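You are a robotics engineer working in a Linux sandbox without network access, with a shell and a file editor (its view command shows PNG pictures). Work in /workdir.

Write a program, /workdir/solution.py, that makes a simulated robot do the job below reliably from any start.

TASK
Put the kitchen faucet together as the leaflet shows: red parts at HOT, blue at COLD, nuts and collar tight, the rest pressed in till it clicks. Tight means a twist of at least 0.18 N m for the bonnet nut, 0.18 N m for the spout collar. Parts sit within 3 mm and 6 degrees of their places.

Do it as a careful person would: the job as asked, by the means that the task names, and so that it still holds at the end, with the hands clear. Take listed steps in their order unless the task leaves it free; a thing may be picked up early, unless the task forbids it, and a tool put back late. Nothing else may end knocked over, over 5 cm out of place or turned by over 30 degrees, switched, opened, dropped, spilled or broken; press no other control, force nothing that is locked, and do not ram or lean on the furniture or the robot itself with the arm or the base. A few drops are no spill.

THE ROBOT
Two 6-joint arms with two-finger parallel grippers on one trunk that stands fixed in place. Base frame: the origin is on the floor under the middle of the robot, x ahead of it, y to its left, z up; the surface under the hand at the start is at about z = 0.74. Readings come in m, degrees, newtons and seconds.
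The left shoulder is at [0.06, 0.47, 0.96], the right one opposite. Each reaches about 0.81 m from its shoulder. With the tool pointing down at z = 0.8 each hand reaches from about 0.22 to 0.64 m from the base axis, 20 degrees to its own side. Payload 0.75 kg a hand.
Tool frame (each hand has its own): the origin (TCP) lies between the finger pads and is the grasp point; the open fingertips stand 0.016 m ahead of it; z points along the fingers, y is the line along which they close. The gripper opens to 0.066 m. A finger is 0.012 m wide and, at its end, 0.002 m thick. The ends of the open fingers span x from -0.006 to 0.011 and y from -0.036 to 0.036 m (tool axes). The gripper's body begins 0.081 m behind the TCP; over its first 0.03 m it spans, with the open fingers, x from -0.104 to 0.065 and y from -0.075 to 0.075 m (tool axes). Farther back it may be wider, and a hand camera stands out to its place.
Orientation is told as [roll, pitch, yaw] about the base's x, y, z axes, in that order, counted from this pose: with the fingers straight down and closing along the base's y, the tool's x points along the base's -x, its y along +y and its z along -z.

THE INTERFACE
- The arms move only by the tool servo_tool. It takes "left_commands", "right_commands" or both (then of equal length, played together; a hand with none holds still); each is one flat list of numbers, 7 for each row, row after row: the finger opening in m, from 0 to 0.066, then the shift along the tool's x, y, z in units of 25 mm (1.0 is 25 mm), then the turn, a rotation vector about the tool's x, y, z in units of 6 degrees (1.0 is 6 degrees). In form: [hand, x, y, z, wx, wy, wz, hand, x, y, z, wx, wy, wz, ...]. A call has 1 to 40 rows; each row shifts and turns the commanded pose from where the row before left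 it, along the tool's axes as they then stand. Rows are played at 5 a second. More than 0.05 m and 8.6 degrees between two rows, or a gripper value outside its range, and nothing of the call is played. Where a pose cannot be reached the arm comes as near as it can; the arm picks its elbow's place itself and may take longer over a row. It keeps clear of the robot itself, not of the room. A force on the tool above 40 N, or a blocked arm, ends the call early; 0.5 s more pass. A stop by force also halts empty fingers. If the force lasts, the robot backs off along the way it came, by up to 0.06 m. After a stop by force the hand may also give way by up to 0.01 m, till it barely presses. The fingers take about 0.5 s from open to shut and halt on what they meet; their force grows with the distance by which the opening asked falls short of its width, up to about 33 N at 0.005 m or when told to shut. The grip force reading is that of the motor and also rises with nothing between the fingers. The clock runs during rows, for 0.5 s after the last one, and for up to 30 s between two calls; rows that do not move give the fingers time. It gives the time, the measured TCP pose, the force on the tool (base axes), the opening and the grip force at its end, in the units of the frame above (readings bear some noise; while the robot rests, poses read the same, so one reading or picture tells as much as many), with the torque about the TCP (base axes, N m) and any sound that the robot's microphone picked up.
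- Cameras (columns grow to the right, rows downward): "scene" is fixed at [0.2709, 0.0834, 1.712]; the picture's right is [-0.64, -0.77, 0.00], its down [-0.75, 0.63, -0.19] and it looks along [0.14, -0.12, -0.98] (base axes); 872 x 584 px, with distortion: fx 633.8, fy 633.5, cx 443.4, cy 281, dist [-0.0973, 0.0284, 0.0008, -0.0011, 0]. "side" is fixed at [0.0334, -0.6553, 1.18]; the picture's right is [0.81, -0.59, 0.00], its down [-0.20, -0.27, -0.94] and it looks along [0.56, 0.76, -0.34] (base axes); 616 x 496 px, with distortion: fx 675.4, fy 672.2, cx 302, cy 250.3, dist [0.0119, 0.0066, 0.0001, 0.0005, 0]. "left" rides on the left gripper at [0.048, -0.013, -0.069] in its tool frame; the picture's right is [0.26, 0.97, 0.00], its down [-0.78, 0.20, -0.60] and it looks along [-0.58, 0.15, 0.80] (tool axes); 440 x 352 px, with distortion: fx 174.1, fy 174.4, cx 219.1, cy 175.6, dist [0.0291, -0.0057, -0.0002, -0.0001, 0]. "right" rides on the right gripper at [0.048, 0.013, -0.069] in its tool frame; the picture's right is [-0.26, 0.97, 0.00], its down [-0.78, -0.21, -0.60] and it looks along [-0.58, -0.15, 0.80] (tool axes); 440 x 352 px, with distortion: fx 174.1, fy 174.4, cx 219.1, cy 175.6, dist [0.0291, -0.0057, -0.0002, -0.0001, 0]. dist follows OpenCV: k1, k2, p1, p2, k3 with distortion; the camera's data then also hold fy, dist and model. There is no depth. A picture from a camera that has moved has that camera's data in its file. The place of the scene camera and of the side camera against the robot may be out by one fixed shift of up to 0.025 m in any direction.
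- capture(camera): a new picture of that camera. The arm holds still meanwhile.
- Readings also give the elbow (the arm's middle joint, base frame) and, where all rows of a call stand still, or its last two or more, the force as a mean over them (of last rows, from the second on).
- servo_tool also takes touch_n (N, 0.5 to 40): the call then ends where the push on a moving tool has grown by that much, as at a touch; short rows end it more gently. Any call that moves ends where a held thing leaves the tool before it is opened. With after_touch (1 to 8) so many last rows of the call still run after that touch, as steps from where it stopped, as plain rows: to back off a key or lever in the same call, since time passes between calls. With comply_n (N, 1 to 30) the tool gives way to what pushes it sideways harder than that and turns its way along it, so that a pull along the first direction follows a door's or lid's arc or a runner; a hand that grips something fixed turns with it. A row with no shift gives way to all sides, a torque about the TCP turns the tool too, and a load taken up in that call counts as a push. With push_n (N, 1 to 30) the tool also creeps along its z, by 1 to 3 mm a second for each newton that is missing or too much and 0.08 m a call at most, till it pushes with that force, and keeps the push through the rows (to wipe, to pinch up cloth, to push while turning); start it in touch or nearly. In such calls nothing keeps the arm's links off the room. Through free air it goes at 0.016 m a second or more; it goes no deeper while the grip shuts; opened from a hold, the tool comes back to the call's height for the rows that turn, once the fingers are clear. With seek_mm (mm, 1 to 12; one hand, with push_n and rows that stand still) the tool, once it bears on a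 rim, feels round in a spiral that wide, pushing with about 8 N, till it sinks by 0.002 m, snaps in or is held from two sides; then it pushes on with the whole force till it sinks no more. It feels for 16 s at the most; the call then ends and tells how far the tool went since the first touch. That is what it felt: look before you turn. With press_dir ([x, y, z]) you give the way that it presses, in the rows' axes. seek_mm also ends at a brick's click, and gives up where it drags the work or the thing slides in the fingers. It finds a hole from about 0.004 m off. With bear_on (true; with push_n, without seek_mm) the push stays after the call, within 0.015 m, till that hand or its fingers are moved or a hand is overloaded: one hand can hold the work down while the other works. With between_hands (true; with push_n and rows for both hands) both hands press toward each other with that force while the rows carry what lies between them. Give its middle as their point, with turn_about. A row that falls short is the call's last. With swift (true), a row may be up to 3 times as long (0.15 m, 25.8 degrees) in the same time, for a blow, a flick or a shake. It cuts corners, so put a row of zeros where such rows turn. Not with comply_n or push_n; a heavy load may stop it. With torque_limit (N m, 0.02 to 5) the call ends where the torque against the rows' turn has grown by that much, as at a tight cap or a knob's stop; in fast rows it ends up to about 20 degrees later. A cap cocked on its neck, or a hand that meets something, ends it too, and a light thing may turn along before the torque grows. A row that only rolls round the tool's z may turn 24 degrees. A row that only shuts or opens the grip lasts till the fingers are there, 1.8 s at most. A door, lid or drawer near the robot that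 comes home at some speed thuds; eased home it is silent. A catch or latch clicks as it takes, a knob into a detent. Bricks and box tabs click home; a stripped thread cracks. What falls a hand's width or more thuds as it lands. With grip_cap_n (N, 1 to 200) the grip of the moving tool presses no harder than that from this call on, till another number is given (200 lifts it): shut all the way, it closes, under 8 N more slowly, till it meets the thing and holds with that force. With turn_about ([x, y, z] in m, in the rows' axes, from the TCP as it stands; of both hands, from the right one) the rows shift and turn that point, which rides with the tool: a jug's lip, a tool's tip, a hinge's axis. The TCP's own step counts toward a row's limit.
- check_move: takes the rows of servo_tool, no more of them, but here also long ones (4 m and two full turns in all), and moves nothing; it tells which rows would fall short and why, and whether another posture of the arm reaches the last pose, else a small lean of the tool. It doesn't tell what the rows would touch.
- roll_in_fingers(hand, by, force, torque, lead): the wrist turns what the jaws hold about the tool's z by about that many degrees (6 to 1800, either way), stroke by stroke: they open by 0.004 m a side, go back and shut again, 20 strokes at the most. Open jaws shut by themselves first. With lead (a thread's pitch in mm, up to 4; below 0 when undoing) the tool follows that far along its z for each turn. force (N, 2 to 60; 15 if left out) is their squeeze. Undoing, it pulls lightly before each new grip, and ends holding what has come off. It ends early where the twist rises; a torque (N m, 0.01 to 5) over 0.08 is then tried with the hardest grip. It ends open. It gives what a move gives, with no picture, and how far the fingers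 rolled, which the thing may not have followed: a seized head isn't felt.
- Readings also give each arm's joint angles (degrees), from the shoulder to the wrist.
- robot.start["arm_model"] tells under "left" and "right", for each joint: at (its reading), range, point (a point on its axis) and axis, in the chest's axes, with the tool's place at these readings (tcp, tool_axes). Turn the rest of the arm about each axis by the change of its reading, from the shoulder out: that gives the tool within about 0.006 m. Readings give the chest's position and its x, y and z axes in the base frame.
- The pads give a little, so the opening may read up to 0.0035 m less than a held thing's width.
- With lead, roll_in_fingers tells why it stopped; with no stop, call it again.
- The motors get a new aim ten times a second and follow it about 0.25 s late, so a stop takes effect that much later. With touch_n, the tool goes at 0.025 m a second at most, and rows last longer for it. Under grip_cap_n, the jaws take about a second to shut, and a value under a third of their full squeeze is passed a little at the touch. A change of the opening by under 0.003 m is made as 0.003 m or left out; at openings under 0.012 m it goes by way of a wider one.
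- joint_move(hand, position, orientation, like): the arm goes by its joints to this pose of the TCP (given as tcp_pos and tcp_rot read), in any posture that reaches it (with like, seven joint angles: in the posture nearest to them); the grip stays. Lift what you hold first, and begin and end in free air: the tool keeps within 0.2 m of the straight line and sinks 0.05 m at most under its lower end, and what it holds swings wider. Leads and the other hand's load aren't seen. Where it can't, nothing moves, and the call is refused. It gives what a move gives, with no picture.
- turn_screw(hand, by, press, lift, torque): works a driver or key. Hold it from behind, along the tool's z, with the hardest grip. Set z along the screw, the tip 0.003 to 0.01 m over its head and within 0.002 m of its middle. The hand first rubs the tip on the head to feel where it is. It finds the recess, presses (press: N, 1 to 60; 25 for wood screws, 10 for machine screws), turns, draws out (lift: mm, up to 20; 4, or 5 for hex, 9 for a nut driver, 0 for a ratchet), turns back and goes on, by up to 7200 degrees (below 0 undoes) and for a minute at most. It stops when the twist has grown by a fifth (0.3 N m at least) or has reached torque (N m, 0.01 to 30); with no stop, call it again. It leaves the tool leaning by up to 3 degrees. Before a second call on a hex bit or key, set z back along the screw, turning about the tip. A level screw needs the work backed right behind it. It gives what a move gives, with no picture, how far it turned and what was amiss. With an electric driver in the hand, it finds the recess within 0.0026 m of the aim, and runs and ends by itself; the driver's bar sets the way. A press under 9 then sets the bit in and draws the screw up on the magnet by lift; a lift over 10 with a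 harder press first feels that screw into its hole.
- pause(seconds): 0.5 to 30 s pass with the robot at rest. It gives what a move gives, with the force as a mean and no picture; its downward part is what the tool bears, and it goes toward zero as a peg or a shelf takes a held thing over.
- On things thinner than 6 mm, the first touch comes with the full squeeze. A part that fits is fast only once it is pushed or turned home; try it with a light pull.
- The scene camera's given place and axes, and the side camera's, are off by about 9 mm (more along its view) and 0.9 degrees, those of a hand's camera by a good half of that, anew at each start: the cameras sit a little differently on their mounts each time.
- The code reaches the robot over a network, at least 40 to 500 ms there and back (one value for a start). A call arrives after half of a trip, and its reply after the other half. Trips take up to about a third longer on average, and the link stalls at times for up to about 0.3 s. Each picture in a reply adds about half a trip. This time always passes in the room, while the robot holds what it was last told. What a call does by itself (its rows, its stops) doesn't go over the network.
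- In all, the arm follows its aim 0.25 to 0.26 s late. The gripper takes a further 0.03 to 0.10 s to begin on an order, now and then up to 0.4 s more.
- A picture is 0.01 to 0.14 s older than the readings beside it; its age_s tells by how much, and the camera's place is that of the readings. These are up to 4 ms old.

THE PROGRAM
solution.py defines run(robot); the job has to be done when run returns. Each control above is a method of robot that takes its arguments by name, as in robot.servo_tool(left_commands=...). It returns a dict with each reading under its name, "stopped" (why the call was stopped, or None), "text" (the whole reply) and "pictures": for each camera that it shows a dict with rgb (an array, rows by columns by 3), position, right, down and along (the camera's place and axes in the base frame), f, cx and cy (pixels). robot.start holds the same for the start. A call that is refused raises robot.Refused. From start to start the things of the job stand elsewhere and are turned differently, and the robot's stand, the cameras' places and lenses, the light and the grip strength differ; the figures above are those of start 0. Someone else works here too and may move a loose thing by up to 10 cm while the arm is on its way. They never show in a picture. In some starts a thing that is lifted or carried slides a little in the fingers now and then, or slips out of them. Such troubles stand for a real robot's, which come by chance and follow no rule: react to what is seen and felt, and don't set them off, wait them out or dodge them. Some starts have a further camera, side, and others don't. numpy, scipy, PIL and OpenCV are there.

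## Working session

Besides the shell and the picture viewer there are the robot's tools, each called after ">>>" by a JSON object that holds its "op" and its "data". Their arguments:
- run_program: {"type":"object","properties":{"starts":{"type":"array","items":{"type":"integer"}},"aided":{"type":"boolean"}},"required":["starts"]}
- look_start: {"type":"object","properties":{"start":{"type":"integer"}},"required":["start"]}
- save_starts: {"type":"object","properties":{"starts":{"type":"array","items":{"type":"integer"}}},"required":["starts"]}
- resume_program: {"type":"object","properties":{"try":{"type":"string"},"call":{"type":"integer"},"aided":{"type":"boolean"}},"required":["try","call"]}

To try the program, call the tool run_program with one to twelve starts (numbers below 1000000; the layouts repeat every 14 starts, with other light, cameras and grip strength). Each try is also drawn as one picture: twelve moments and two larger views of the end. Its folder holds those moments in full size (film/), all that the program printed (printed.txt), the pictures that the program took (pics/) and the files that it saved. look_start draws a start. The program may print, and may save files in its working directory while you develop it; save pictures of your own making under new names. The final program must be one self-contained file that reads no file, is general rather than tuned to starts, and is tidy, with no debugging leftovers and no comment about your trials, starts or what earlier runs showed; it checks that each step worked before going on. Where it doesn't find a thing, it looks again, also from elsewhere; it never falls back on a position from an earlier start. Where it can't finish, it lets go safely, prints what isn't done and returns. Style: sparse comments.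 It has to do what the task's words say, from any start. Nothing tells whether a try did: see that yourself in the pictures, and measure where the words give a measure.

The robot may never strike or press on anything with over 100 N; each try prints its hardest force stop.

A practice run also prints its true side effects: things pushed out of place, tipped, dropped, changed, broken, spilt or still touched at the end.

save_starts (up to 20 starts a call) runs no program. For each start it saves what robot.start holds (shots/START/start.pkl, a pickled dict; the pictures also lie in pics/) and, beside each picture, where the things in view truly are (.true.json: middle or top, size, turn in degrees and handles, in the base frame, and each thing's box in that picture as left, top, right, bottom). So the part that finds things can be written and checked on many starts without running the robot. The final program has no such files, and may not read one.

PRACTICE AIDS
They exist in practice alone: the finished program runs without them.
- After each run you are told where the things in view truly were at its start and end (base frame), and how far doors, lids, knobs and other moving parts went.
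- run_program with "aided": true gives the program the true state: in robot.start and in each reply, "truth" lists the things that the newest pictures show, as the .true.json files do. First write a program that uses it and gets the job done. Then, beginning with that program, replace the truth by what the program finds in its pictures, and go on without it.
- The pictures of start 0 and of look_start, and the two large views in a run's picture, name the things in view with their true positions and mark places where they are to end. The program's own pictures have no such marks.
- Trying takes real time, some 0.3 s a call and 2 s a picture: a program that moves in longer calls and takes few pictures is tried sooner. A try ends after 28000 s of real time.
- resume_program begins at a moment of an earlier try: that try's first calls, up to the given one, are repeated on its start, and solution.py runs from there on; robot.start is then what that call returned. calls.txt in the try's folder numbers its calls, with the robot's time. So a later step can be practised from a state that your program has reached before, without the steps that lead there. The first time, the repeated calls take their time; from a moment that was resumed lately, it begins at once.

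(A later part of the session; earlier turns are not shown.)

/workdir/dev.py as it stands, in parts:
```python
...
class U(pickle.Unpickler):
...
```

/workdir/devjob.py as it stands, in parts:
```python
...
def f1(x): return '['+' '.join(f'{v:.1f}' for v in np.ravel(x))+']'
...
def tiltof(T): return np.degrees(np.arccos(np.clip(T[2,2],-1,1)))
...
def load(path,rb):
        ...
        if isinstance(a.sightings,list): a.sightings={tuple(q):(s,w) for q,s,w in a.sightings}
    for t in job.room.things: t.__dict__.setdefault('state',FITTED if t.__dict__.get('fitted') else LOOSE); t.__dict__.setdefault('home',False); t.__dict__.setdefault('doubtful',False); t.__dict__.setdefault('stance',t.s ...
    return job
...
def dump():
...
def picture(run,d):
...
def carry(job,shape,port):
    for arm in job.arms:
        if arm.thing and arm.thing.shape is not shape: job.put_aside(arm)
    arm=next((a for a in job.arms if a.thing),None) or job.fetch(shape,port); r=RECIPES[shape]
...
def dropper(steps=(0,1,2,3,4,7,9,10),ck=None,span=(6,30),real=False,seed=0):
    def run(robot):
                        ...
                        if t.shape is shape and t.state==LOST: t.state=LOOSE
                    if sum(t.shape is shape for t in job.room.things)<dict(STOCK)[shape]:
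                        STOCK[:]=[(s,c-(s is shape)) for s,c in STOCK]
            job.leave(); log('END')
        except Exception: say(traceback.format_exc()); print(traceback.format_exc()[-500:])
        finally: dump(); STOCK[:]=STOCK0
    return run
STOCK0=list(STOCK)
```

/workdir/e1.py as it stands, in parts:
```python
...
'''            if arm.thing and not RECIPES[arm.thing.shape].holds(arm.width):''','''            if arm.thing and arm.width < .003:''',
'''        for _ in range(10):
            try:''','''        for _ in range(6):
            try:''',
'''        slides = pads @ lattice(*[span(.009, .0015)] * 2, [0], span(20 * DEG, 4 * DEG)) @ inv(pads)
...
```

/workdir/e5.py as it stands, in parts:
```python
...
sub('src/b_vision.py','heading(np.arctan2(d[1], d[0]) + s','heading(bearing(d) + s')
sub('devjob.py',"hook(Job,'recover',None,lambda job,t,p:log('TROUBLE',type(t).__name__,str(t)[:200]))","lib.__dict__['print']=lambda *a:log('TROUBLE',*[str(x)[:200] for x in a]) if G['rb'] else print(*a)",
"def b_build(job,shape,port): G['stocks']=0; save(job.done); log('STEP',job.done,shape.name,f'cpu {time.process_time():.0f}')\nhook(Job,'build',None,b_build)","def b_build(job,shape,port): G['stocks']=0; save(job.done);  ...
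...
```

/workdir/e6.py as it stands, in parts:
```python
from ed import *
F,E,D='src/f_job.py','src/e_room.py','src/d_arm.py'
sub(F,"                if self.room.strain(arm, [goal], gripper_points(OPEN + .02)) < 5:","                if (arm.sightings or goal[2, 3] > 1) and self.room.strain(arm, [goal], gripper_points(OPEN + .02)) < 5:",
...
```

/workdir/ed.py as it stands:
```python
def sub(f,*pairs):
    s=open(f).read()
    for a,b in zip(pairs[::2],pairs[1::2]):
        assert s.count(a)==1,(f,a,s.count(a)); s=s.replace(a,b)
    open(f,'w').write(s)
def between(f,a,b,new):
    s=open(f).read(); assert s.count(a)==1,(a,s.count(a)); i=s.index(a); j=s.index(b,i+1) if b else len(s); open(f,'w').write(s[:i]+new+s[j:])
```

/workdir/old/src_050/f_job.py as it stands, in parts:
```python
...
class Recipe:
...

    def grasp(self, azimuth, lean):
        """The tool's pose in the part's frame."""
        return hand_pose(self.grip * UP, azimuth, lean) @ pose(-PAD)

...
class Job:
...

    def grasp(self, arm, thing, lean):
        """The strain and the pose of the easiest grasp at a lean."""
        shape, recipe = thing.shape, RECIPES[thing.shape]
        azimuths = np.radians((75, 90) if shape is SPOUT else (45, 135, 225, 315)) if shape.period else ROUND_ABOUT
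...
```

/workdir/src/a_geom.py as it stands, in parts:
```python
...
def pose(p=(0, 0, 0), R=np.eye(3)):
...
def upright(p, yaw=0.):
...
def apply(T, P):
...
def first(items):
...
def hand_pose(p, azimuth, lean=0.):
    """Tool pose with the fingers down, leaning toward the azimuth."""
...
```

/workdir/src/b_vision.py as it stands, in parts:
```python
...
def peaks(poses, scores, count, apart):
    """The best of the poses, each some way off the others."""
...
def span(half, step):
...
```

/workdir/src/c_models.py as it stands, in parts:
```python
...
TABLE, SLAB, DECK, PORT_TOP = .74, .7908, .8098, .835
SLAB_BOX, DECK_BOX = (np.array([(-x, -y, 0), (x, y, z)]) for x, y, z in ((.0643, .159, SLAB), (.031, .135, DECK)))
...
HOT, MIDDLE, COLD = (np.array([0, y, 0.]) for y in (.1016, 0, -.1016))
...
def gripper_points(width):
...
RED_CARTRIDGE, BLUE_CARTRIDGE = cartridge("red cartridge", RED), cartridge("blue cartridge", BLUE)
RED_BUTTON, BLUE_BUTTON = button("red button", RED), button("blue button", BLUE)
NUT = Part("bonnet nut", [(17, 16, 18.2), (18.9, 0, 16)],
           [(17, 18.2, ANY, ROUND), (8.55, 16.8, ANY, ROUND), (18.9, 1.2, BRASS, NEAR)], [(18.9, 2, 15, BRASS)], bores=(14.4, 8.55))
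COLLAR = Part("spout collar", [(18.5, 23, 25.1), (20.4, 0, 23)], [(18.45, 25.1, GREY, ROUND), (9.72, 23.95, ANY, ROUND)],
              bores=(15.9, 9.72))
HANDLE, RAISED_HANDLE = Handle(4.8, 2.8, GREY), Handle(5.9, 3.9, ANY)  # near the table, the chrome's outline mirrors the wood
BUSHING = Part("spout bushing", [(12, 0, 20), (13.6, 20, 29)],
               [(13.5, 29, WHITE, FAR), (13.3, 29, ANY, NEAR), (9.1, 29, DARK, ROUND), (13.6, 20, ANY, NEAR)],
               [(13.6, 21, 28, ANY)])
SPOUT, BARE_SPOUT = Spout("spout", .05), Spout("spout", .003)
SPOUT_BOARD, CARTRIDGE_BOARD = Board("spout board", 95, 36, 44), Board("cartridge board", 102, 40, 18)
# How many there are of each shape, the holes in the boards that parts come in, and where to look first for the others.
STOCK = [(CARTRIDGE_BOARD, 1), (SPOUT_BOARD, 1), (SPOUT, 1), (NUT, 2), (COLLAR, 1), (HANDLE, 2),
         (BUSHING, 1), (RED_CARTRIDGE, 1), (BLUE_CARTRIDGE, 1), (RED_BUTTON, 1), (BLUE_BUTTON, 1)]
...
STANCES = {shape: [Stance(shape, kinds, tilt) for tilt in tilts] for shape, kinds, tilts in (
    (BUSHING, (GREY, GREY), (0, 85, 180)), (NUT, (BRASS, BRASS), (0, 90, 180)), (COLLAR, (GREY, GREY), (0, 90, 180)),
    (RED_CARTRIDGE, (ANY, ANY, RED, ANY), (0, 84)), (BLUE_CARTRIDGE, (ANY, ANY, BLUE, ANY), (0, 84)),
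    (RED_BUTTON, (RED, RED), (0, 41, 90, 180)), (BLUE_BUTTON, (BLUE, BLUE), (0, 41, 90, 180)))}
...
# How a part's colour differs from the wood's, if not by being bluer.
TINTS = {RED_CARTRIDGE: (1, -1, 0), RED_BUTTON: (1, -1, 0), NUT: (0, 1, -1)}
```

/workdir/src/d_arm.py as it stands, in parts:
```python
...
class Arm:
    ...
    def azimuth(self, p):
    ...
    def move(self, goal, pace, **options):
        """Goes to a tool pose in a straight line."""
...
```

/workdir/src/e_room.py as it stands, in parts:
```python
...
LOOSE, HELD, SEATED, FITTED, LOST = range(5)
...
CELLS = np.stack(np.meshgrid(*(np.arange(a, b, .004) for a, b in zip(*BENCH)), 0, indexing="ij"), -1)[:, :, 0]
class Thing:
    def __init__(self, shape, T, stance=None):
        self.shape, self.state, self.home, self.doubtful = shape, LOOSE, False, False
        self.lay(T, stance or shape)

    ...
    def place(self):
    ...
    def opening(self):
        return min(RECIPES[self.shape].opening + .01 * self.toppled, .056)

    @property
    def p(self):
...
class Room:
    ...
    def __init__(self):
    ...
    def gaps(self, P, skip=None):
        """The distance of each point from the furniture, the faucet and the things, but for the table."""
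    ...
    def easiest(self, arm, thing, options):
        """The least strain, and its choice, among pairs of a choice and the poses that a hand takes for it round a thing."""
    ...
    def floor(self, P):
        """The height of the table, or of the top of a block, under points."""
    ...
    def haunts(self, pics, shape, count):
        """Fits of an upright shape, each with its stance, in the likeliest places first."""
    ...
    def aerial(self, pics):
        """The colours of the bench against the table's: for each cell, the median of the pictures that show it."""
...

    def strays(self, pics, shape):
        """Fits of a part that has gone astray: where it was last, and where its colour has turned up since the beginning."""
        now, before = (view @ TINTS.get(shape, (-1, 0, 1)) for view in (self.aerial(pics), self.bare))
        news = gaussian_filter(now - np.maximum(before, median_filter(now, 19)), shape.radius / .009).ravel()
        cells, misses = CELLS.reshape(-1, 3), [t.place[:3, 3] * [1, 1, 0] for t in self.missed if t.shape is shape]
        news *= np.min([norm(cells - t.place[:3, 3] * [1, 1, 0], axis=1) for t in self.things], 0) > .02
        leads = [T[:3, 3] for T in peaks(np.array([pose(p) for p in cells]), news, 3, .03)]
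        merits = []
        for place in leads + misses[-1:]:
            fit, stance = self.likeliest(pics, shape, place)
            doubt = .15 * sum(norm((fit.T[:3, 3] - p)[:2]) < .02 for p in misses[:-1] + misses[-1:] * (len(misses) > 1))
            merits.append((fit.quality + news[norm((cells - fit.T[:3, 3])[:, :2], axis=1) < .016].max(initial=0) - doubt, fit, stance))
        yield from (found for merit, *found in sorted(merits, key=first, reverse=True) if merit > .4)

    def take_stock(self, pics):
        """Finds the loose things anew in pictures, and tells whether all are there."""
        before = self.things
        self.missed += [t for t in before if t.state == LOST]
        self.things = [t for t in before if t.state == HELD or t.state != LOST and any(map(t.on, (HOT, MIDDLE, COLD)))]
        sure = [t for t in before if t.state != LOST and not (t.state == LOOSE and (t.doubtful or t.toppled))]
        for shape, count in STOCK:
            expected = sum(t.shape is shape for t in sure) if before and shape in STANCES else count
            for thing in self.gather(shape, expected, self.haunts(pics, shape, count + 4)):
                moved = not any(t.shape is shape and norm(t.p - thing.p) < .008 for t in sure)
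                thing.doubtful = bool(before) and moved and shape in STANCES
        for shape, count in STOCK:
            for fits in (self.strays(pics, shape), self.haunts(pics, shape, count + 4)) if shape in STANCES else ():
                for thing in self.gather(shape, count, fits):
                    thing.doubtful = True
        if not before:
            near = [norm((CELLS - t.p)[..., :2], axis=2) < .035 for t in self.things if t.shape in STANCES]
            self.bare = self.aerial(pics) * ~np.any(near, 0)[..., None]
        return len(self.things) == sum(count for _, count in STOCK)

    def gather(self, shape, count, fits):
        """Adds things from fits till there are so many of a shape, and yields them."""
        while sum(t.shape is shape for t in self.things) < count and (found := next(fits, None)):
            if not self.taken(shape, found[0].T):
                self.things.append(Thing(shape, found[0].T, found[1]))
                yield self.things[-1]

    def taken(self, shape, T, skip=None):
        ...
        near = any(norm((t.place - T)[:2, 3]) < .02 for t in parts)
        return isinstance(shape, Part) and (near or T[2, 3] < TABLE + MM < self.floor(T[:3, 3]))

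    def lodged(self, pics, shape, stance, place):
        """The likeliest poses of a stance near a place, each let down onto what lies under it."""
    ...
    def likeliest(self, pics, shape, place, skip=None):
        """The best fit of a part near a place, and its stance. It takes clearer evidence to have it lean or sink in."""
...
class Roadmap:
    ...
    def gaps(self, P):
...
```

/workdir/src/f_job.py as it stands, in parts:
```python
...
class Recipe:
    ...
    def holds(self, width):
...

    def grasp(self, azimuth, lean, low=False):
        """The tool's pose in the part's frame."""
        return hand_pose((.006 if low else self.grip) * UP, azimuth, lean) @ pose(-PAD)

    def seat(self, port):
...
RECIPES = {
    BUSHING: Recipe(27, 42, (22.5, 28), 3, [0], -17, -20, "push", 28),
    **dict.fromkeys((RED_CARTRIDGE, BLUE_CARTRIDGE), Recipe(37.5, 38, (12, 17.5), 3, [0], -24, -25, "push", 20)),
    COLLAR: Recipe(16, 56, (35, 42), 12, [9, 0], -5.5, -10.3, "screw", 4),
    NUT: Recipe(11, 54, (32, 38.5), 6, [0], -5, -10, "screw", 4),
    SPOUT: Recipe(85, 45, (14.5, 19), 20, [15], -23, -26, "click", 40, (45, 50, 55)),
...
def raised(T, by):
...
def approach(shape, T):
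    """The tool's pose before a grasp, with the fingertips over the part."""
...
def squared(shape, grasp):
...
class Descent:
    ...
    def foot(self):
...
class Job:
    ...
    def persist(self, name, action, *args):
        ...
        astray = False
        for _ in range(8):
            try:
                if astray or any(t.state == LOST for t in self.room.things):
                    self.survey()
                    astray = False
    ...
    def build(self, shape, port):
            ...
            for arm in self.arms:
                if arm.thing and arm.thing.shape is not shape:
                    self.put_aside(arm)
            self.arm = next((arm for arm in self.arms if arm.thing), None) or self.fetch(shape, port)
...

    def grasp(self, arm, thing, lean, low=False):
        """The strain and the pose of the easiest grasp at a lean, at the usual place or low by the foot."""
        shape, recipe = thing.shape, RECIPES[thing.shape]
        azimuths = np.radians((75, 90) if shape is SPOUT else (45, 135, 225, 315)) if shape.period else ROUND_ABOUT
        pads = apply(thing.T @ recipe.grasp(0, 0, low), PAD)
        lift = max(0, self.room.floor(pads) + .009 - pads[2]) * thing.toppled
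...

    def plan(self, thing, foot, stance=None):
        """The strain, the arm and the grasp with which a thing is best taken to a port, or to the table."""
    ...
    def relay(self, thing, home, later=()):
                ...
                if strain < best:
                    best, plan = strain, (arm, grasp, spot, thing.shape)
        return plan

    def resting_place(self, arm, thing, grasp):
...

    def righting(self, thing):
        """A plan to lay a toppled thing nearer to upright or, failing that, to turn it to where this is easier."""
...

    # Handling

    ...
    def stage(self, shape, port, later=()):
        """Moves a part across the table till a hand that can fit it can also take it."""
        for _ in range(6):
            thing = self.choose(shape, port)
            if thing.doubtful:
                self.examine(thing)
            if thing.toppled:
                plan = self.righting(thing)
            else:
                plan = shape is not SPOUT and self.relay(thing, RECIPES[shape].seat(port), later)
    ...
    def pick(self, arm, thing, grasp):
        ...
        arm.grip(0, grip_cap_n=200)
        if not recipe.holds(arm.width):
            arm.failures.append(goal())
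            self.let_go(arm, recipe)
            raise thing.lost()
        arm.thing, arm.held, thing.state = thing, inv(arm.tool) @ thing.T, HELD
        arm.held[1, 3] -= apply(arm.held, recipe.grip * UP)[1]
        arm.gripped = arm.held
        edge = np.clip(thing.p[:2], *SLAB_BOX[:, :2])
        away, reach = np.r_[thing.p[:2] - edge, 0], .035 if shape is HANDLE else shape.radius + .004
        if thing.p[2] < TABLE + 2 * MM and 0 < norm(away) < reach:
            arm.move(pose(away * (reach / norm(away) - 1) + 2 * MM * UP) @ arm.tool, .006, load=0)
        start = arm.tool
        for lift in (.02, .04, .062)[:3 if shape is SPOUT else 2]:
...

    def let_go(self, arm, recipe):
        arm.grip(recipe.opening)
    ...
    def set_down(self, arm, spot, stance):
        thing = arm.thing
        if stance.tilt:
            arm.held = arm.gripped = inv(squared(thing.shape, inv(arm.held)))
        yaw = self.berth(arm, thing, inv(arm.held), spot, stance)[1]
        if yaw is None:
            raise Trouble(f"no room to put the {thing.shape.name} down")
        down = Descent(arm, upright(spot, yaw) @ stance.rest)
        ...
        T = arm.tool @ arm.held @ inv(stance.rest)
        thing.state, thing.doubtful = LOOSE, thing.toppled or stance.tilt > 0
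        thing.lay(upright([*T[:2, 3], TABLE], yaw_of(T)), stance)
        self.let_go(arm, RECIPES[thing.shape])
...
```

```bash
cd /workdir && python - <<'E'
from ed import *
between('src/e_room.py','    def strays(self','    def gather(','''    def strays(self, pics, shape):
        """Fits of a part that has gone astray, the likeliest first.

        It's sought where it was last, where its colour has turned up since the beginning, and upright anywhere."""
        now, before = (view @ TINTS.get(shape, (-1, 0, 1)) for view in (self.aerial(pics), self.bare))
        news = gaussian_filter(now - np.maximum(before, median_filter(now, 19)), shape.radius / .009) * self.vacant(.005)
        misses = [t.place[:3, 3] for t in self.missed if t.shape is shape]
        leads = [T[:3, 3] for T in peaks(np.array([pose(p) for p in CELLS.reshape(-1, 3)]), news.ravel(), 3, .03)]
        fits = [*(self.likeliest(pics, shape, place) for place in leads + misses[-1:]), *self.haunts(pics, shape, 5)]

        def merit(found):
            apart = lambda P: norm((P - found[0].T[:3, 3])[..., :2], axis=-1)
            return found[0].quality + news[apart(CELLS) < .016].max(initial=0) - .1 * sum(apart(p) < .02 for p in misses)
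        yield from (found for found in sorted(fits, key=merit, reverse=True) if merit(found) > .35)

    def vacant(self, margin):
        """Tells which cells lie off all the small parts."""
        parts = [(t.place[:2, 3], t.shape.points[:, 0].max()) for t in self.things if t.shape in STANCES and t.state != HELD]
        return np.all([norm(CELLS[..., :2] - p, axis=2) > radius + margin for p, radius in parts], 0)

    def take_stock(self, pics):
        """Finds the loose things anew in pictures, and tells whether all are there."""
        before = self.things
        self.missed += [t for t in before if t.state == LOST]
        self.things = [t for t in before if t.state == HELD or t.state != LOST and any(map(t.on, (HOT, MIDDLE, COLD)))]
        sure = [t for t in before if t.state != LOST and not (t.state == LOOSE and (t.doubtful or t.toppled))]
        for shape, count in STOCK:
            watched = bool(before) and shape in STANCES
            expected = sum(t.shape is shape for t in sure) if watched else count
            for thing in self.gather(shape, expected, self.haunts(pics, shape, count + 4)):
                thing.doubtful = watched and not any(t.shape is shape and norm(t.p - thing.p) < .008 for t in sure)
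                if thing.doubtful and thing.p[2] < TABLE + 2 * MM:
                    self.things.remove(thing)
        for shape, count in STOCK:
            for thing in self.gather(shape, count * (shape in STANCES), self.strays(pics, shape)):
                thing.doubtful = True
        if not before:
            self.bare = self.aerial(pics) * self.vacant(.02)[..., None]
        return len(self.things) == sum(count for _, count in STOCK)

''')
sub('src/e_room.py','''                if thing.doubtful and thing.p[2] < TABLE + 2 * MM:
                    self.things.remove(thing)
''','')
sub('src/c_models.py','NUT: (0, 1, -1)}','NUT: (0, 1, -1), BUSHING: (-.7, .3, 1)}')
sub('src/e_room.py','''        self.shape, self.state, self.home, self.doubtful = shape, LOOSE, False, False
''','''        self.shape, self.state, self.home, self.doubtful, self.pinch = shape, LOOSE, False, False, None
''','''        return min(RECIPES[self.shape].opening + .01 * self.toppled, .056)
''','''        """How far the fingers open for it: no more than the pinch, if it's being got out of a tight spot."""
        return self.pinch or min(RECIPES[self.shape].opening + .01 * self.toppled, .056)

    def fills(self, width):
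        return .006 < width < self.pinch - .002 if self.pinch else RECIPES[self.shape].holds(width)
''')
sub('src/f_job.py','''    def grasp(self, azimuth, lean, low=False):''','''    def grasp(self, azimuth, lean):''','(.006 if low else self.grip) * UP','self.grip * UP',
'''    def grasp(self, arm, thing, lean, low=False):
        """The strain and the pose of the easiest grasp at a lean, at the usual place or low by the foot."""
''','''    def grasp(self, arm, thing, lean):
        """The strain and the pose of the easiest grasp at a lean."""
''')
between('src/f_job.py','        pads = apply(thing.T @ recipe.grasp(0, 0, low), PAD)','    def plan(','''        goals = [thing.T @ recipe.grasp(azimuth, lean) for azimuth in azimuths]
        strain, grasp = self.easiest_grasp(arm, thing, goals)
        return strain + 4 * (lean < 0), arm, grasp

    def easiest_grasp(self, arm, thing, goals):
        """The least strain among tool poses round a thing, and that pose in the thing's frame."""
        pads = apply(goals[0], PAD)
        lift = max(0, self.room.floor(thing.place[:3, 3]) + .009 - pads[2]) * thing.toppled
        goals = [raised(T, lift) for T in goals if T[2, 2] < -.4]
        return self.room.easiest(arm, thing, [(inv(thing.T) @ T, [T, approach(thing.shape, T), raised(T, .04)]) for T in goals])

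''')
between('src/f_job.py','    def righting(self','    # Handling','''    def best_move(self, thing, options):
        """The strain of the best of some grasps for moving a thing to a free place, and the plan."""
        best = np.inf, None
        for strain, arm, grasp in sorted(options, key=first):
            if strain < best[0]:
                there, *where = self.resting_place(arm, thing, grasp)
                best = min(best, (strain + there, (arm, grasp, *where)), key=first)
        return best

    def righting(self, thing):
        """A plan to lay a toppled thing nearer to upright or, failing that, to turn it to where this is easier."""
        leans = [lean for lean in span(170, 10) if thing.shape is not HANDLE or abs(abs(lean) - 90) >= 30]
        return self.best_move(thing, [self.grasp(arm, thing, lean * DEG) for arm in self.arms for lean in leans])[1]

    def rescue(self, thing):
        """A plan to get a thing out of a tight spot, by any grip across it with fingers that barely clear it."""
        P, best = apply(thing.T, thing.shape.points), (np.inf, None, None)
        middle, turns = apply(thing.T, thing.shape.height / 2 * UP), [upright(0, a) @ pose(-PAD) for a in span(90, 15) * DEG]
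        for thing.pinch in (.024, .03, .038, .048):
            options = []
            for arm, turn, lean in itertools.product(self.arms, span(70, 35) * DEG, np.radians((0, 15, 30, 45))):
                goals = [hand_pose(middle, arm.azimuth(middle) + turn, lean) @ T for T in turns]
                goals = [T for T in goals if .002 < thing.pinch / 2 - abs((P - middle) @ T[:3, 1]).max() < .008]
                if goals:
                    strain, grasp = self.easiest_grasp(arm, thing, goals)
                    options.append((strain, arm, grasp))
            best = min(best, (*self.best_move(thing, sorted(options, key=first)[:4]), thing.pinch), key=first)
        thing.pinch = best[2]
        return best[1]

''')
sub('src/f_job.py','''                    best, plan = strain, (arm, grasp, spot, thing.shape)
        return plan
''','''                    best, plan = strain, (arm, grasp, spot, thing.shape)
        return plan if best < np.inf or later else self.rescue(thing)
''','''        for _ in range(6):
            thing = self.choose(shape, port)
''','''        for _ in range(8):
            thing = self.choose(shape, port)
            thing.pinch = None
''','''                plan = self.righting(thing)
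''','''                plan = self.righting(thing) or self.rescue(thing)
''','''        if not recipe.holds(arm.width):
            arm.failures.append(goal())
''','''        if not thing.fills(arm.width):
            arm.failures.append(goal())
''','arm.held[1, 3] -= apply(arm.held, recipe.grip * UP)[1]','arm.held[1, 3] -= apply(arm.held @ grasp, PAD)[1]',
'''        edge = np.clip(thing.p[:2], *SLAB_BOX[:, :2])
        away, reach = np.r_[thing.p[:2] - edge, 0], .035 if shape is HANDLE else shape.radius + .004
        if thing.p[2] < TABLE + 2 * MM and 0 < norm(away) < reach:
            arm.move(pose(away * (reach / norm(away) - 1) + 2 * MM * UP) @ arm.tool, .006, load=0)
''','''        self.draw_out(arm, thing)
''','''    def let_go(self, arm, recipe):''','''    def draw_out(self, arm, thing):
        """Slides a thing that has just been gripped from under the slab's edge."""
        middle = thing.place[:3, 3]
        edge = np.r_[np.clip(middle[:2], *SLAB_BOX[:, :2]), middle[2]]
        if middle[2] < SLAB - .02 and norm(middle - edge) > 0:
            away = (middle - edge) / norm(middle - edge)
            depth = .004 + ((edge - apply(thing.T, thing.shape.points)) @ away).max()
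            if depth > 0:
                arm.move(pose(depth * away + 2 * MM * UP) @ arm.tool, .006, load=0)

    def let_go(self, arm, recipe):''',
'''        yaw = self.berth(arm, thing, inv(arm.held), spot, stance)[1]
        if yaw is None:
            raise''','''        if self.berth(arm, thing, inv(arm.held), spot, stance)[1] is None:
            _, spot, stance = self.resting_place(arm, thing, inv(arm.held))
        yaw = self.berth(arm, thing, inv(arm.held), spot, stance)[1]
        if yaw is None:
            raise''','''        if stance.tilt:
            arm.held = arm.gripped''','''        if thing.toppled or stance.tilt:
            arm.held = arm.gripped''',
'''        thing.state, thing.doubtful = LOOSE, thing.toppled or stance.tilt > 0
''','''        thing.state, thing.doubtful, thing.pinch = LOOSE, bool(thing.toppled or thing.pinch or stance.tilt), None
''','''                if arm.thing and arm.thing.shape is not shape:
''','''                if arm.thing and (arm.thing.shape is not shape or arm.thing.toppled or arm.thing.pinch):
''','''        for _ in range(8):
            try:
                if astray''','''        for _ in range(10):
            try:
                if astray''')
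sub('devjob.py',"t.__dict__.setdefault('toppled',False)","t.__dict__.setdefault('toppled',False); t.__dict__.setdefault('pinch',None)",
"        if arm.thing and arm.thing.shape is not shape: job.put_aside(arm)","        if arm.thing and (arm.thing.shape is not shape or arm.thing.toppled or arm.thing.pinch): job.put_aside(arm)")
E
grep -n "def put_aside" -A3 src/f_job.py
cat > t115.py <<'E'
from t113 import *
cases={'220':(327,1209),'221':(865,),'222':(306,675),'223':(724,)}
for k in sys.argv[1].split(','):
    run='053_start'+k; S=surveys(run)
    for s in S:
        if s['n'] not in cases[k]: continue
        job,shape=setup2(run,s,S); room=job.room; pics=[picture(run,d) for d in s['pics']]; t0=time.process_time()
        P(open(f'runs/{run}/ck_e{s["step"]}.pkl','wb')).dump((lambda n,ds,ex:(n,ds,{**ex,'room':room}))(*U(open(f'runs/{run}/ck_d{s["step"]}.pkl','rb')).load()))
        ok=room.take_stock(pics); t1=time.process_time()
        th=next(t for t in room.things if t.shape is shape and t.doubtful); print(k,s['n'],shape.name,ok,f1(th.place[:3,3]*1000),round(tiltof(th.T)),f'{t1-t0:.0f}s')
        for f in (job.righting,job.rescue):
            t0=time.process_time(); plan=f(th)
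            if plan:
                arm,grasp,spot,st=plan; T=th.T@grasp
                print('   ',f.__name__,arm.side,'z',T[:3,2],'y',T[:3,1],'pinch',th.pinch,'to',spot,round(st.tilt/DEG),f'strain {room.strain(arm,[T],gripper_points(th.opening),th):.1f}',f'{time.process_time()-t0:.0f}s',flush=True)
            else: print('   ',f.__name__,'none',f'{time.process_time()-t0:.0f}s')
E
(python t115.py 220,221 > o1.txt 2>&1 &); python t115.py 222,223 > o2.txt 2>&1; sleep 5; cat o1.txt o2.txt
```

```text
527:    def put_aside(self, arm):
528-        self.set_down(arm, *self.resting_place(arm, arm.thing, inv(arm.held))[1:])
529-
530-    def release(self, arm, port, home=False):
220 327 red cartridge True [-99.6 188.9 739.0] 149 53s
    righting left z [ 0.34  0.53 -0.77] y [ 0.81 -0.58 -0.04] pinch None to [-0.15  0.01  0.74] 84 strain 2.3 4s
    rescue left z [ 0.2  -0.16 -0.97] y [ 0.96 -0.14  0.22] pinch 0.048 to [-0.19 -0.01  0.74] 150 strain 0.5 5s
220 1209 blue button True [-111.1 -364.3 741.4] 13 89s
    righting right z [ 0.09  0.1  -0.99] y [0.72 0.68 0.13] pinch None to [-0.19 -0.1   0.74] 0 strain 0.4 2s
    rescue right z [ 0. -0. -1.] y [-0.89  0.45  0.  ] pinch 0.024 to [-0.19 -0.1   0.74] 0 strain 0.9 11s
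222 306 red cartridge True [-118.0 240.3 748.7] 56 55s
    righting left z [ 0.44  0.02 -0.9 ] y [-0.11 -0.99 -0.08] pinch None to [-0.13  0.05  0.74] 0 strain 2.1 3s
    rescue left z [-0. -0. -1.] y [ 0.57  0.82 -0.  ] pinch 0.048 to [-0.13  0.05  0.74] 60 strain 0.0 8s
222 675 red button True [2.8 181.7 740.2] 30 64s
    righting left z [ 0.35 -0.17 -0.92] y [-0.92 -0.27 -0.3 ] pinch None to [-0.11  0.05  0.74] 0 strain 14.4 3s
    rescue left z [ 0.22 -0.14 -0.97] y [ 0.97 -0.03  0.22] pinch 0.03 to [-0.11  0.05  0.74] 0 strain 10.0 6s
223 724 cross handle True [-104.3 -145.2 740.6] 179 100s
    righting right z [-0.16 -0.01 -0.99] y [ 0.01  1.   -0.01] pinch None to [-0.17 -0.05  0.74] 180 strain 11.0 1s
    rescue none 0s
```

```bash
cd /workdir; cp -r src old/src_053b; cat o1.txt o2.txt
```

```text
220 327 red cartridge True [-99.6 188.9 739.0] 149 53s
    righting left z [ 0.34  0.53 -0.77] y [ 0.81 -0.58 -0.04] pinch None to [-0.15  0.01  0.74] 84 strain 2.3 4s
    rescue left z [ 0.2  -0.16 -0.97] y [ 0.96 -0.14  0.22] pinch 0.048 to [-0.19 -0.01  0.74] 150 strain 0.5 5s
220 1209 blue button True [-111.1 -364.3 741.4] 13 89s
    righting right z [ 0.09  0.1  -0.99] y [0.72 0.68 0.13] pinch None to [-0.19 -0.1   0.74] 0 strain 0.4 2s
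    rescue right z [ 0. -0. -1.] y [-0.89  0.45  0.  ] pinch 0.024 to [-0.19 -0.1   0.74] 0 strain 0.9 11s
221 865 blue button True [-105.9 -189.1 745.1] 119 113s
    righting right z [ 0.21 -0.43 -0.87] y [-0.19  0.86 -0.47] pinch None to [-0.21 -0.14  0.74] 110 strain 7.8 4s
    rescue right z [ 0.43 -0.26 -0.87] y [-0.74  0.44 -0.5 ] pinch 0.03 to [-0.22 -0.1   0.74] 120 strain 2.0 8s
222 306 red cartridge True [-118.0 240.3 748.7] 56 55s
    righting left z [ 0.44  0.02 -0.9 ] y [-0.11 -0.99 -0.08] pinch None to [-0.13  0.05  0.74] 0 strain 2.1 3s
    rescue left z [-0. -0. -1.] y [ 0.57  0.82 -0.  ] pinch 0.048 to [-0.13  0.05  0.74] 60 strain 0.0 8s
222 675 red button True [2.8 181.7 740.2] 30 64s
    righting left z [ 0.35 -0.17 -0.92] y [-0.92 -0.27 -0.3 ] pinch None to [-0.11  0.05  0.74] 0 strain 14.4 3s
    rescue left z [ 0.22 -0.14 -0.97] y [ 0.97 -0.03  0.22] pinch 0.03 to [-0.11  0.05  0.74] 0 strain 10.0 6s
223 724 cross handle True [-104.3 -145.2 740.6] 179 100s
    righting right z [-0.16 -0.01 -0.99] y [ 0.01  1.   -0.01] pinch None to [-0.17 -0.05  0.74] 180 strain 11.0 1s
    rescue none 0s
```

```bash
cd /workdir && cat > t116.py <<'E'
from t113 import *
k,n=sys.argv[1],int(sys.argv[2]); run='053_start'+k; S=surveys(run); s=next(s for s in S if s['n']==n)
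job,shape=setup2(run,s,S); room=job.room; pics=[picture(run,d) for d in s['pics']]
d=lambda:[(t.shape.name[:9],f1(t.place[:3,3]*1000),round(tiltof(t.T)),t.state,int(t.doubtful)) for t in room.things if t.shape in STANCES]
print('before',d()); print('truth',[(a.name[:9],f1(p*1000),t) for a,p,t in s['truth'] if a in STANCES]); room.take_stock(pics); print('after',d())
E
(python t116.py 220 1209 > o1.txt 2>&1 &); python t116.py 221 865 > o2.txt 2>&1; cat o1.txt o2.txt | sed "s/'//g; s/\.[0-9]//g"
```

```text
before [(bonnet nu, [-200 74 739], 0, 0, 1), (bonnet nu, [-167 140 739], 0, 0, 0), (spout col, [-221 -5 739], 0, 0, 0), (cross han, [-192 -229 739], 0, 0, 0), (cross han, [-124 79 739], 0, 0, 0), (spout bus, [-52 -97 789], 77, 0, 1), (blue cart, [-153 9 743], 0, 0, 0), (red butto, [-125 -66 740], 0, 0, 1), (blue butt, [41 186 833], 6, 4, 0)]
truth [(red cartr, [-100 186 765], 146), (blue cart, [-152 9 768], 0), (spout bus, [11 -185 12], 86), (bonnet nu, [-167 139 749], 0), (bonnet nu, [-200 73 749], 0), (cross han, [-124 78 756], 0), (cross han, [-193 -230 756], 0), (red butto, [-126 -66 748], 0), (blue butt, [27 191 750], 90), (spout col, [-221 -5 752], 0)]
after [(bonnet nu, [-200 73 739], 0, 0, 1), (spout col, [-221 -5 739], 0, 0, 0), (cross han, [-192 -230 739], 0, 0, 0), (cross han, [-123 79 740], 0, 0, 0), (blue cart, [-152 9 740], 0, 0, 0), (bonnet nu, [-167 140 739], 0, 0, 1), (spout bus, [27 198 739], 151, 0, 1), (red cartr, [-122 -69 739], 84, 0, 1), (red butto, [-103 185 751], 18, 0, 1), (blue butt, [-111 -364 741], 13, 0, 1)]
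before [(bonnet nu, [-202 5 740], 0, 0, 0), (bonnet nu, [-151 137 740], 0, 0, 0), (spout col, [-132 7 740], 0, 0, 0), (cross han, [-125 -99 739], 0, 0, 0), (cross han, [-104 -202 739], 56, 0, 1), (spout bus, [-192 48 740], 0, 0, 1), (red cartr, [-221 96 740], 0, 0, 0), (blue cart, [-193 -67 743], 0, 0, 0), (red butto, [-116 81 742], 7, 0, 1), (blue butt, [-200 -120 815], 1, 4, 0)]
truth [(red cartr, [-221 96 768], 0), (blue cart, [-192 -67 768], 0), (spout bus, [-192 48 754], 0), (bonnet nu, [-152 137 749], 0), (bonnet nu, [-202 5 749], 0), (cross han, [-105 -203 760], 56), (cross han, [-125 -99 756], 0), (red butto, [-111 79 748], 0), (blue butt, [-142 -64 748], 39), (spout col, [-132 7 752], 0)]
after [(bonnet nu, [-202 5 739], 0, 0, 0), (bonnet nu, [-152 137 740], 0, 0, 0), (spout col, [-132 7 740], 0, 0, 0), (cross han, [-125 -99 739], 0, 0, 0), (red cartr, [-221 96 740], 0, 0, 0), (blue cart, [-192 -66 739], 0, 0, 0), (cross han, [-139 -74 737], 44, 0, 1), (spout bus, [-192 48 739], 0, 0, 1), (red butto, [-111 80 739], 0, 0, 1), (blue butt, [-105 -189 745], 119, 0, 1)]
```

```bash
cd /workdir && python - <<'E'
from ed import *
between('src/e_room.py','    def strays(self','    def vacant(','''    def strays(self, pics, shape):
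        """Rated fits of a part that has gone astray: where it was last, where its colour has turned up, and upright anywhere."""
        now, before = (view @ TINTS.get(shape, (-1, 0, 1)) for view in (self.aerial(pics), self.bare))
        news = gaussian_filter(now - np.maximum(before, median_filter(now, 19)), shape.radius / .009) * self.vacant(.005)
        misses = [t.place[:3, 3] for t in self.missed if t.shape is shape]
        leads = [T[:3, 3] for T in peaks(np.array([pose(p) for p in CELLS.reshape(-1, 3)]), news.ravel(), 3, .03)]
        for fit, stance in [*(self.likeliest(pics, shape, p) for p in leads + misses[-1:]), *self.haunts(pics, shape, 5)]:
            apart = lambda P: norm((P - fit.T[:3, 3])[..., :2], axis=-1)
            merit = fit.quality + news[apart(CELLS) < .016].max(initial=0) - .1 * sum(apart(p) < .02 for p in misses)
            if merit > .35:
                yield merit, Thing(shape, fit.T, stance)

''')
between('src/e_room.py','    def take_stock(self','    def lodged(','''    def count(self, shape):
        return sum(t.shape is shape for t in self.things)

    def take_stock(self, pics):
        """Finds the loose things anew in pictures, and tells whether all are there."""
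        before = self.things
        self.missed += [t for t in before if t.state == LOST]
        self.things = [t for t in before if t.state == HELD or t.state != LOST and any(map(t.on, (HOT, MIDDLE, COLD)))]
        sure = [t for t in before if t.state != LOST and not (t.state == LOOSE and (t.doubtful or t.toppled))]
        for shape, count in STOCK.items():
            watched, fits = bool(before) and shape in STANCES, self.haunts(pics, shape, count + 4)
            expected = sum(t.shape is shape for t in sure) if watched else count
            while self.count(shape) < expected and (found := next(fits, None)):
                thing = Thing(shape, found[0].T)
                thing.doubtful = watched and not any(t.shape is shape and norm(t.p - thing.p) < .008 for t in sure)
                self.things += [thing] * (not self.taken(shape, thing.place))
        strays = [found for shape in STANCES if self.count(shape) < STOCK[shape] for found in self.strays(pics, shape)]
        for _, thing in sorted(strays, key=first, reverse=True):
            thing.doubtful = True
            if self.count(thing.shape) < STOCK[thing.shape] and not self.taken(thing.shape, thing.place):
                self.things.append(thing)
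        if not before:
            self.bare = self.aerial(pics) * self.vacant(.02)[..., None]
        return len(self.things) == sum(STOCK.values())

    def taken(self, shape, T, skip=None):
        """Tells whether another part stands in that place, or a block lies over it."""
        parts = [t for t in self.things if t is not skip and t.state != HELD and isinstance(t.shape, Part)]
        near = any(norm((t.place - T)[:2, 3]) < .02 for t in parts)
        return isinstance(shape, Part) and (near or T[2, 3] < TABLE + MM < self.floor(T[:3, 3]) - .02)

''')
sub('src/e_room.py','''self.floor(T[:3, 3]) - .02)''','''self.floor(T[:3, 3]))''')
sub('src/e_room.py','''    def __init__(self, shape, T, stance=None):''','''    def __init__(self, shape, T, stance=None):''')
between('src/c_models.py','STOCK = [','HOLES = ','''STOCK = {CARTRIDGE_BOARD: 1, SPOUT_BOARD: 1, SPOUT: 1, NUT: 2, COLLAR: 1, HANDLE: 2,
         BUSHING: 1, RED_CARTRIDGE: 1, BLUE_CARTRIDGE: 1, RED_BUTTON: 1, BLUE_BUTTON: 1}
''')
sub('devjob.py',"<dict(STOCK)[shape]:\n                        STOCK[:]=[(s,c-(s is shape)) for s,c in STOCK]","<STOCK[shape]: STOCK[shape]-=1","STOCK[:]=STOCK0","STOCK.update(STOCK0)","STOCK0=list(STOCK)","STOCK0=dict(STOCK)")
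E
(python t116.py 220 1209 > o1.txt 2>&1 &); python t116.py 221 865 > o2.txt 2>&1; sleep 10; cat o1.txt o2.txt | grep -v "^before\|^truth" | sed "s/'//g; s/\.[0-9]//g"
```

```text
after [(bonnet nu, [-200 73 739], 0, 0, 1), (spout col, [-221 -5 739], 0, 0, 0), (cross han, [-192 -230 739], 0, 0, 0), (cross han, [-123 79 740], 0, 0, 0), (blue cart, [-152 9 740], 0, 0, 0), (blue butt, [28 191 740], 90, 0, 1), (red butto, [-126 -65 740], 0, 0, 1), (bonnet nu, [-167 140 739], 0, 0, 1), (red cartr, [-98 188 740], 150, 0, 1), (spout bus, [67 269 754], 138, 0, 1)]
after [(bonnet nu, [-202 5 739], 0, 0, 0), (bonnet nu, [-152 137 740], 0, 0, 0), (spout col, [-132 7 740], 0, 0, 0), (cross han, [-125 -99 739], 0, 0, 0), (red cartr, [-221 96 740], 0, 0, 0), (blue cart, [-192 -66 739], 0, 0, 0), (blue butt, [-144 -66 739], 33, 0, 1), (red butto, [-111 80 739], 0, 0, 1), (spout bus, [-192 48 739], 0, 0, 1), (cross han, [-105 -202 739], 56, 0, 1)]
```

```bash
cd /workdir && cat > t117.py <<'E'
from t108 import *
import glob
rnd=np.random.default_rng(int(sys.argv[1])); names=sys.argv[2].split(','); N=int(sys.argv[3])
runs=sorted(glob.glob('runs/046_start*'))
for nm in names:
  shape=SHAPES[nm]; step=next(i for i,s in enumerate(STEPS) if s[0] is shape)
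  for st in STANCES[shape][1:]:
    for rep in range(N):
        run=rnd.choice(runs); job=load(f'{run}/ck_{step}.pkl',RB()); room=job.room
        th=job.choose(*STEPS[step]); p0=th.p.copy()
        while 1:
            p=np.r_[p0[:2]+rnd.normal(0,.05,2),0]; p[2]=room.floor(p); T=upright(p,rnd.uniform(0,6.28)); P_=apply(T@st.rest,shape.points)
            if room.gaps(P_+.001*UP,th).min()>0 and (p[:2]>BENCH[0]).all() and (p[:2]<BENCH[1]).all(): break
        th.lay(T,st); out=[]; t0=time.process_time()
        for k in range(6):
            th.pinch=None; how='R'
            if th.toppled:
                plan=job.righting(th)
                if not plan: plan,how=job.rescue(th),'P'
            else: out.append('up' if job.plan(th,RECIPES[shape].seat(STEPS[step][1]))[1] or job.relay(th,RECIPES[shape].seat(STEPS[step][1])) else 'UP-STUCK'); break
            if not plan: out.append('STUCK'); break
            arm,grasp,spot,s2=plan; yaw=job.berth(arm,th,squared(shape,grasp) ,spot,s2)[1]; out.append(f'{how}{s2.tilt/DEG:.0f}')
            if s2 in BRINKS[shape] or s2 in LEANINGS[shape]: s2=max((s for s in STANCES[shape] if s.tilt<=s2.tilt),key=lambda s:s.tilt)
            th.lay(upright(spot,yaw),s2)
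        print(nm,round(st.tilt/DEG),f1(p*1000).replace('.0',''),' '.join(out),f'{time.process_time()-t0:.0f}s',flush=True)
E
(python t117.py 1 HANDLE,NUT,BUSHING 3 > o1.txt 2>&1 &); python t117.py 2 COLLAR,RED_CARTRIDGE,BLUE_BUTTON 4 > o2.txt 2>&1; sleep 5; cat o1.txt o2.txt
```

```text
HANDLE 45 [-126.8 68.3 740] R0 up 1s
HANDLE 45 [-122.4 -49.4 740] R0 up 2s
HANDLE 45 [-149.7 66.5 740] R0 up 2s
HANDLE 45 [-140.6 14.9 740] R0 up 2s
HANDLE 45 [-136.4 55.2 740] R0 up 1s
HANDLE 45 [-207 38.9 740] R0 up 1s
HANDLE 56 [-101.6 103.6 740] R0 up 1s
HANDLE 56 [-262.4 43 740] P56 R0 up 4s
HANDLE 56 [-134.6 -97.4 740] R0 up 2s
HANDLE 180 [-157.9 58.7 740] R180 R92 R0 up 6s
HANDLE 180 [-169.9 6 740] R180 R180 R180 R180 R180 R180 10s
HANDLE 180 [-162.9 -70 740] R92 R0 up 4s
NUT 90 [-127.5 151.9 740] R0 up 5s
NUT 90 [-146.7 210.5 740] R0 up 6s
NUT 90 [-216.5 247.8 740] R25 up 5s
NUT 180 [-232.4 180.2 740] R90 R25 up 9s
NUT 180 [-149 225.5 740] R90 R25 up 10s
NUT 180 [-188.1 306.3 740] R90 R25 up 11s
BUSHING 85 [-19 -241.6 784.7] R0 up 3s
BUSHING 85 [-249.6 -336.5 740] R16 up 4s
BUSHING 85 [-33.2 -210.4 784.7] R0 up 3s
BUSHING 180 [-61.4 -267.2 784.7] R85 R16 up 12s
BUSHING 180 [-116.8 -233.6 784.4] R85 R16 up 11s
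BUSHING 180 [-118.5 -216.7 784.3] R85 R85 R16 up 12s
COLLAR 90 [-117.9 78.3 740] R22 up 6s
COLLAR 90 [-154.1 141.2 740] R22 up 9s
COLLAR 90 [-122.1 105.3 740] R22 up 6s
COLLAR 90 [-167 141 740] R22 up 4s
COLLAR 180 [-68.1 26.7 740] R106 R22 up 7s
COLLAR 180 [-112.7 59.6 740] R90 R90 R0 up 15s
COLLAR 180 [-233.3 30.7 740] R90 R22 up 13s
COLLAR 180 [-106.8 179.2 740] R106 R0 up 11s
RED_CARTRIDGE 84 [24.6 270.5 758.7] R0 up 3s
RED_CARTRIDGE 84 [-86.9 231.4 758.4] R8 up 3s
RED_CARTRIDGE 84 [-157.9 235.2 740] R0 up 5s
RED_CARTRIDGE 84 [-93.8 251 758.7] R0 up 4s
BLUE_BUTTON 41 [-176.7 120.9 740] R0 up 4s
BLUE_BUTTON 41 [-226.8 -97.4 740] R0 up 4s
BLUE_BUTTON 41 [-163.6 -93.9 740] R0 up 4s
BLUE_BUTTON 41 [-255.2 0.8 740] R0 up 5s
BLUE_BUTTON 90 [-217.7 -73.9 740] R0 up 5s
BLUE_BUTTON 90 [-200.5 -18.5 740] R41 R0 up 9s
BLUE_BUTTON 90 [-201.8 38.6 740] R41 R0 up 8s
BLUE_BUTTON 90 [-98.4 142 740] R41 R0 up 4s
BLUE_BUTTON 180 [-219 71 740] R90 R41 R0 up 13s
BLUE_BUTTON 180 [-204.1 -105.3 740] R90 R41 R0 up 19s
BLUE_BUTTON 180 [-269.7 210 740] R90 R41 R0 up 14s
BLUE_BUTTON 180 [-219.5 -44.1 740] R90 R41 R0 up 17s
```

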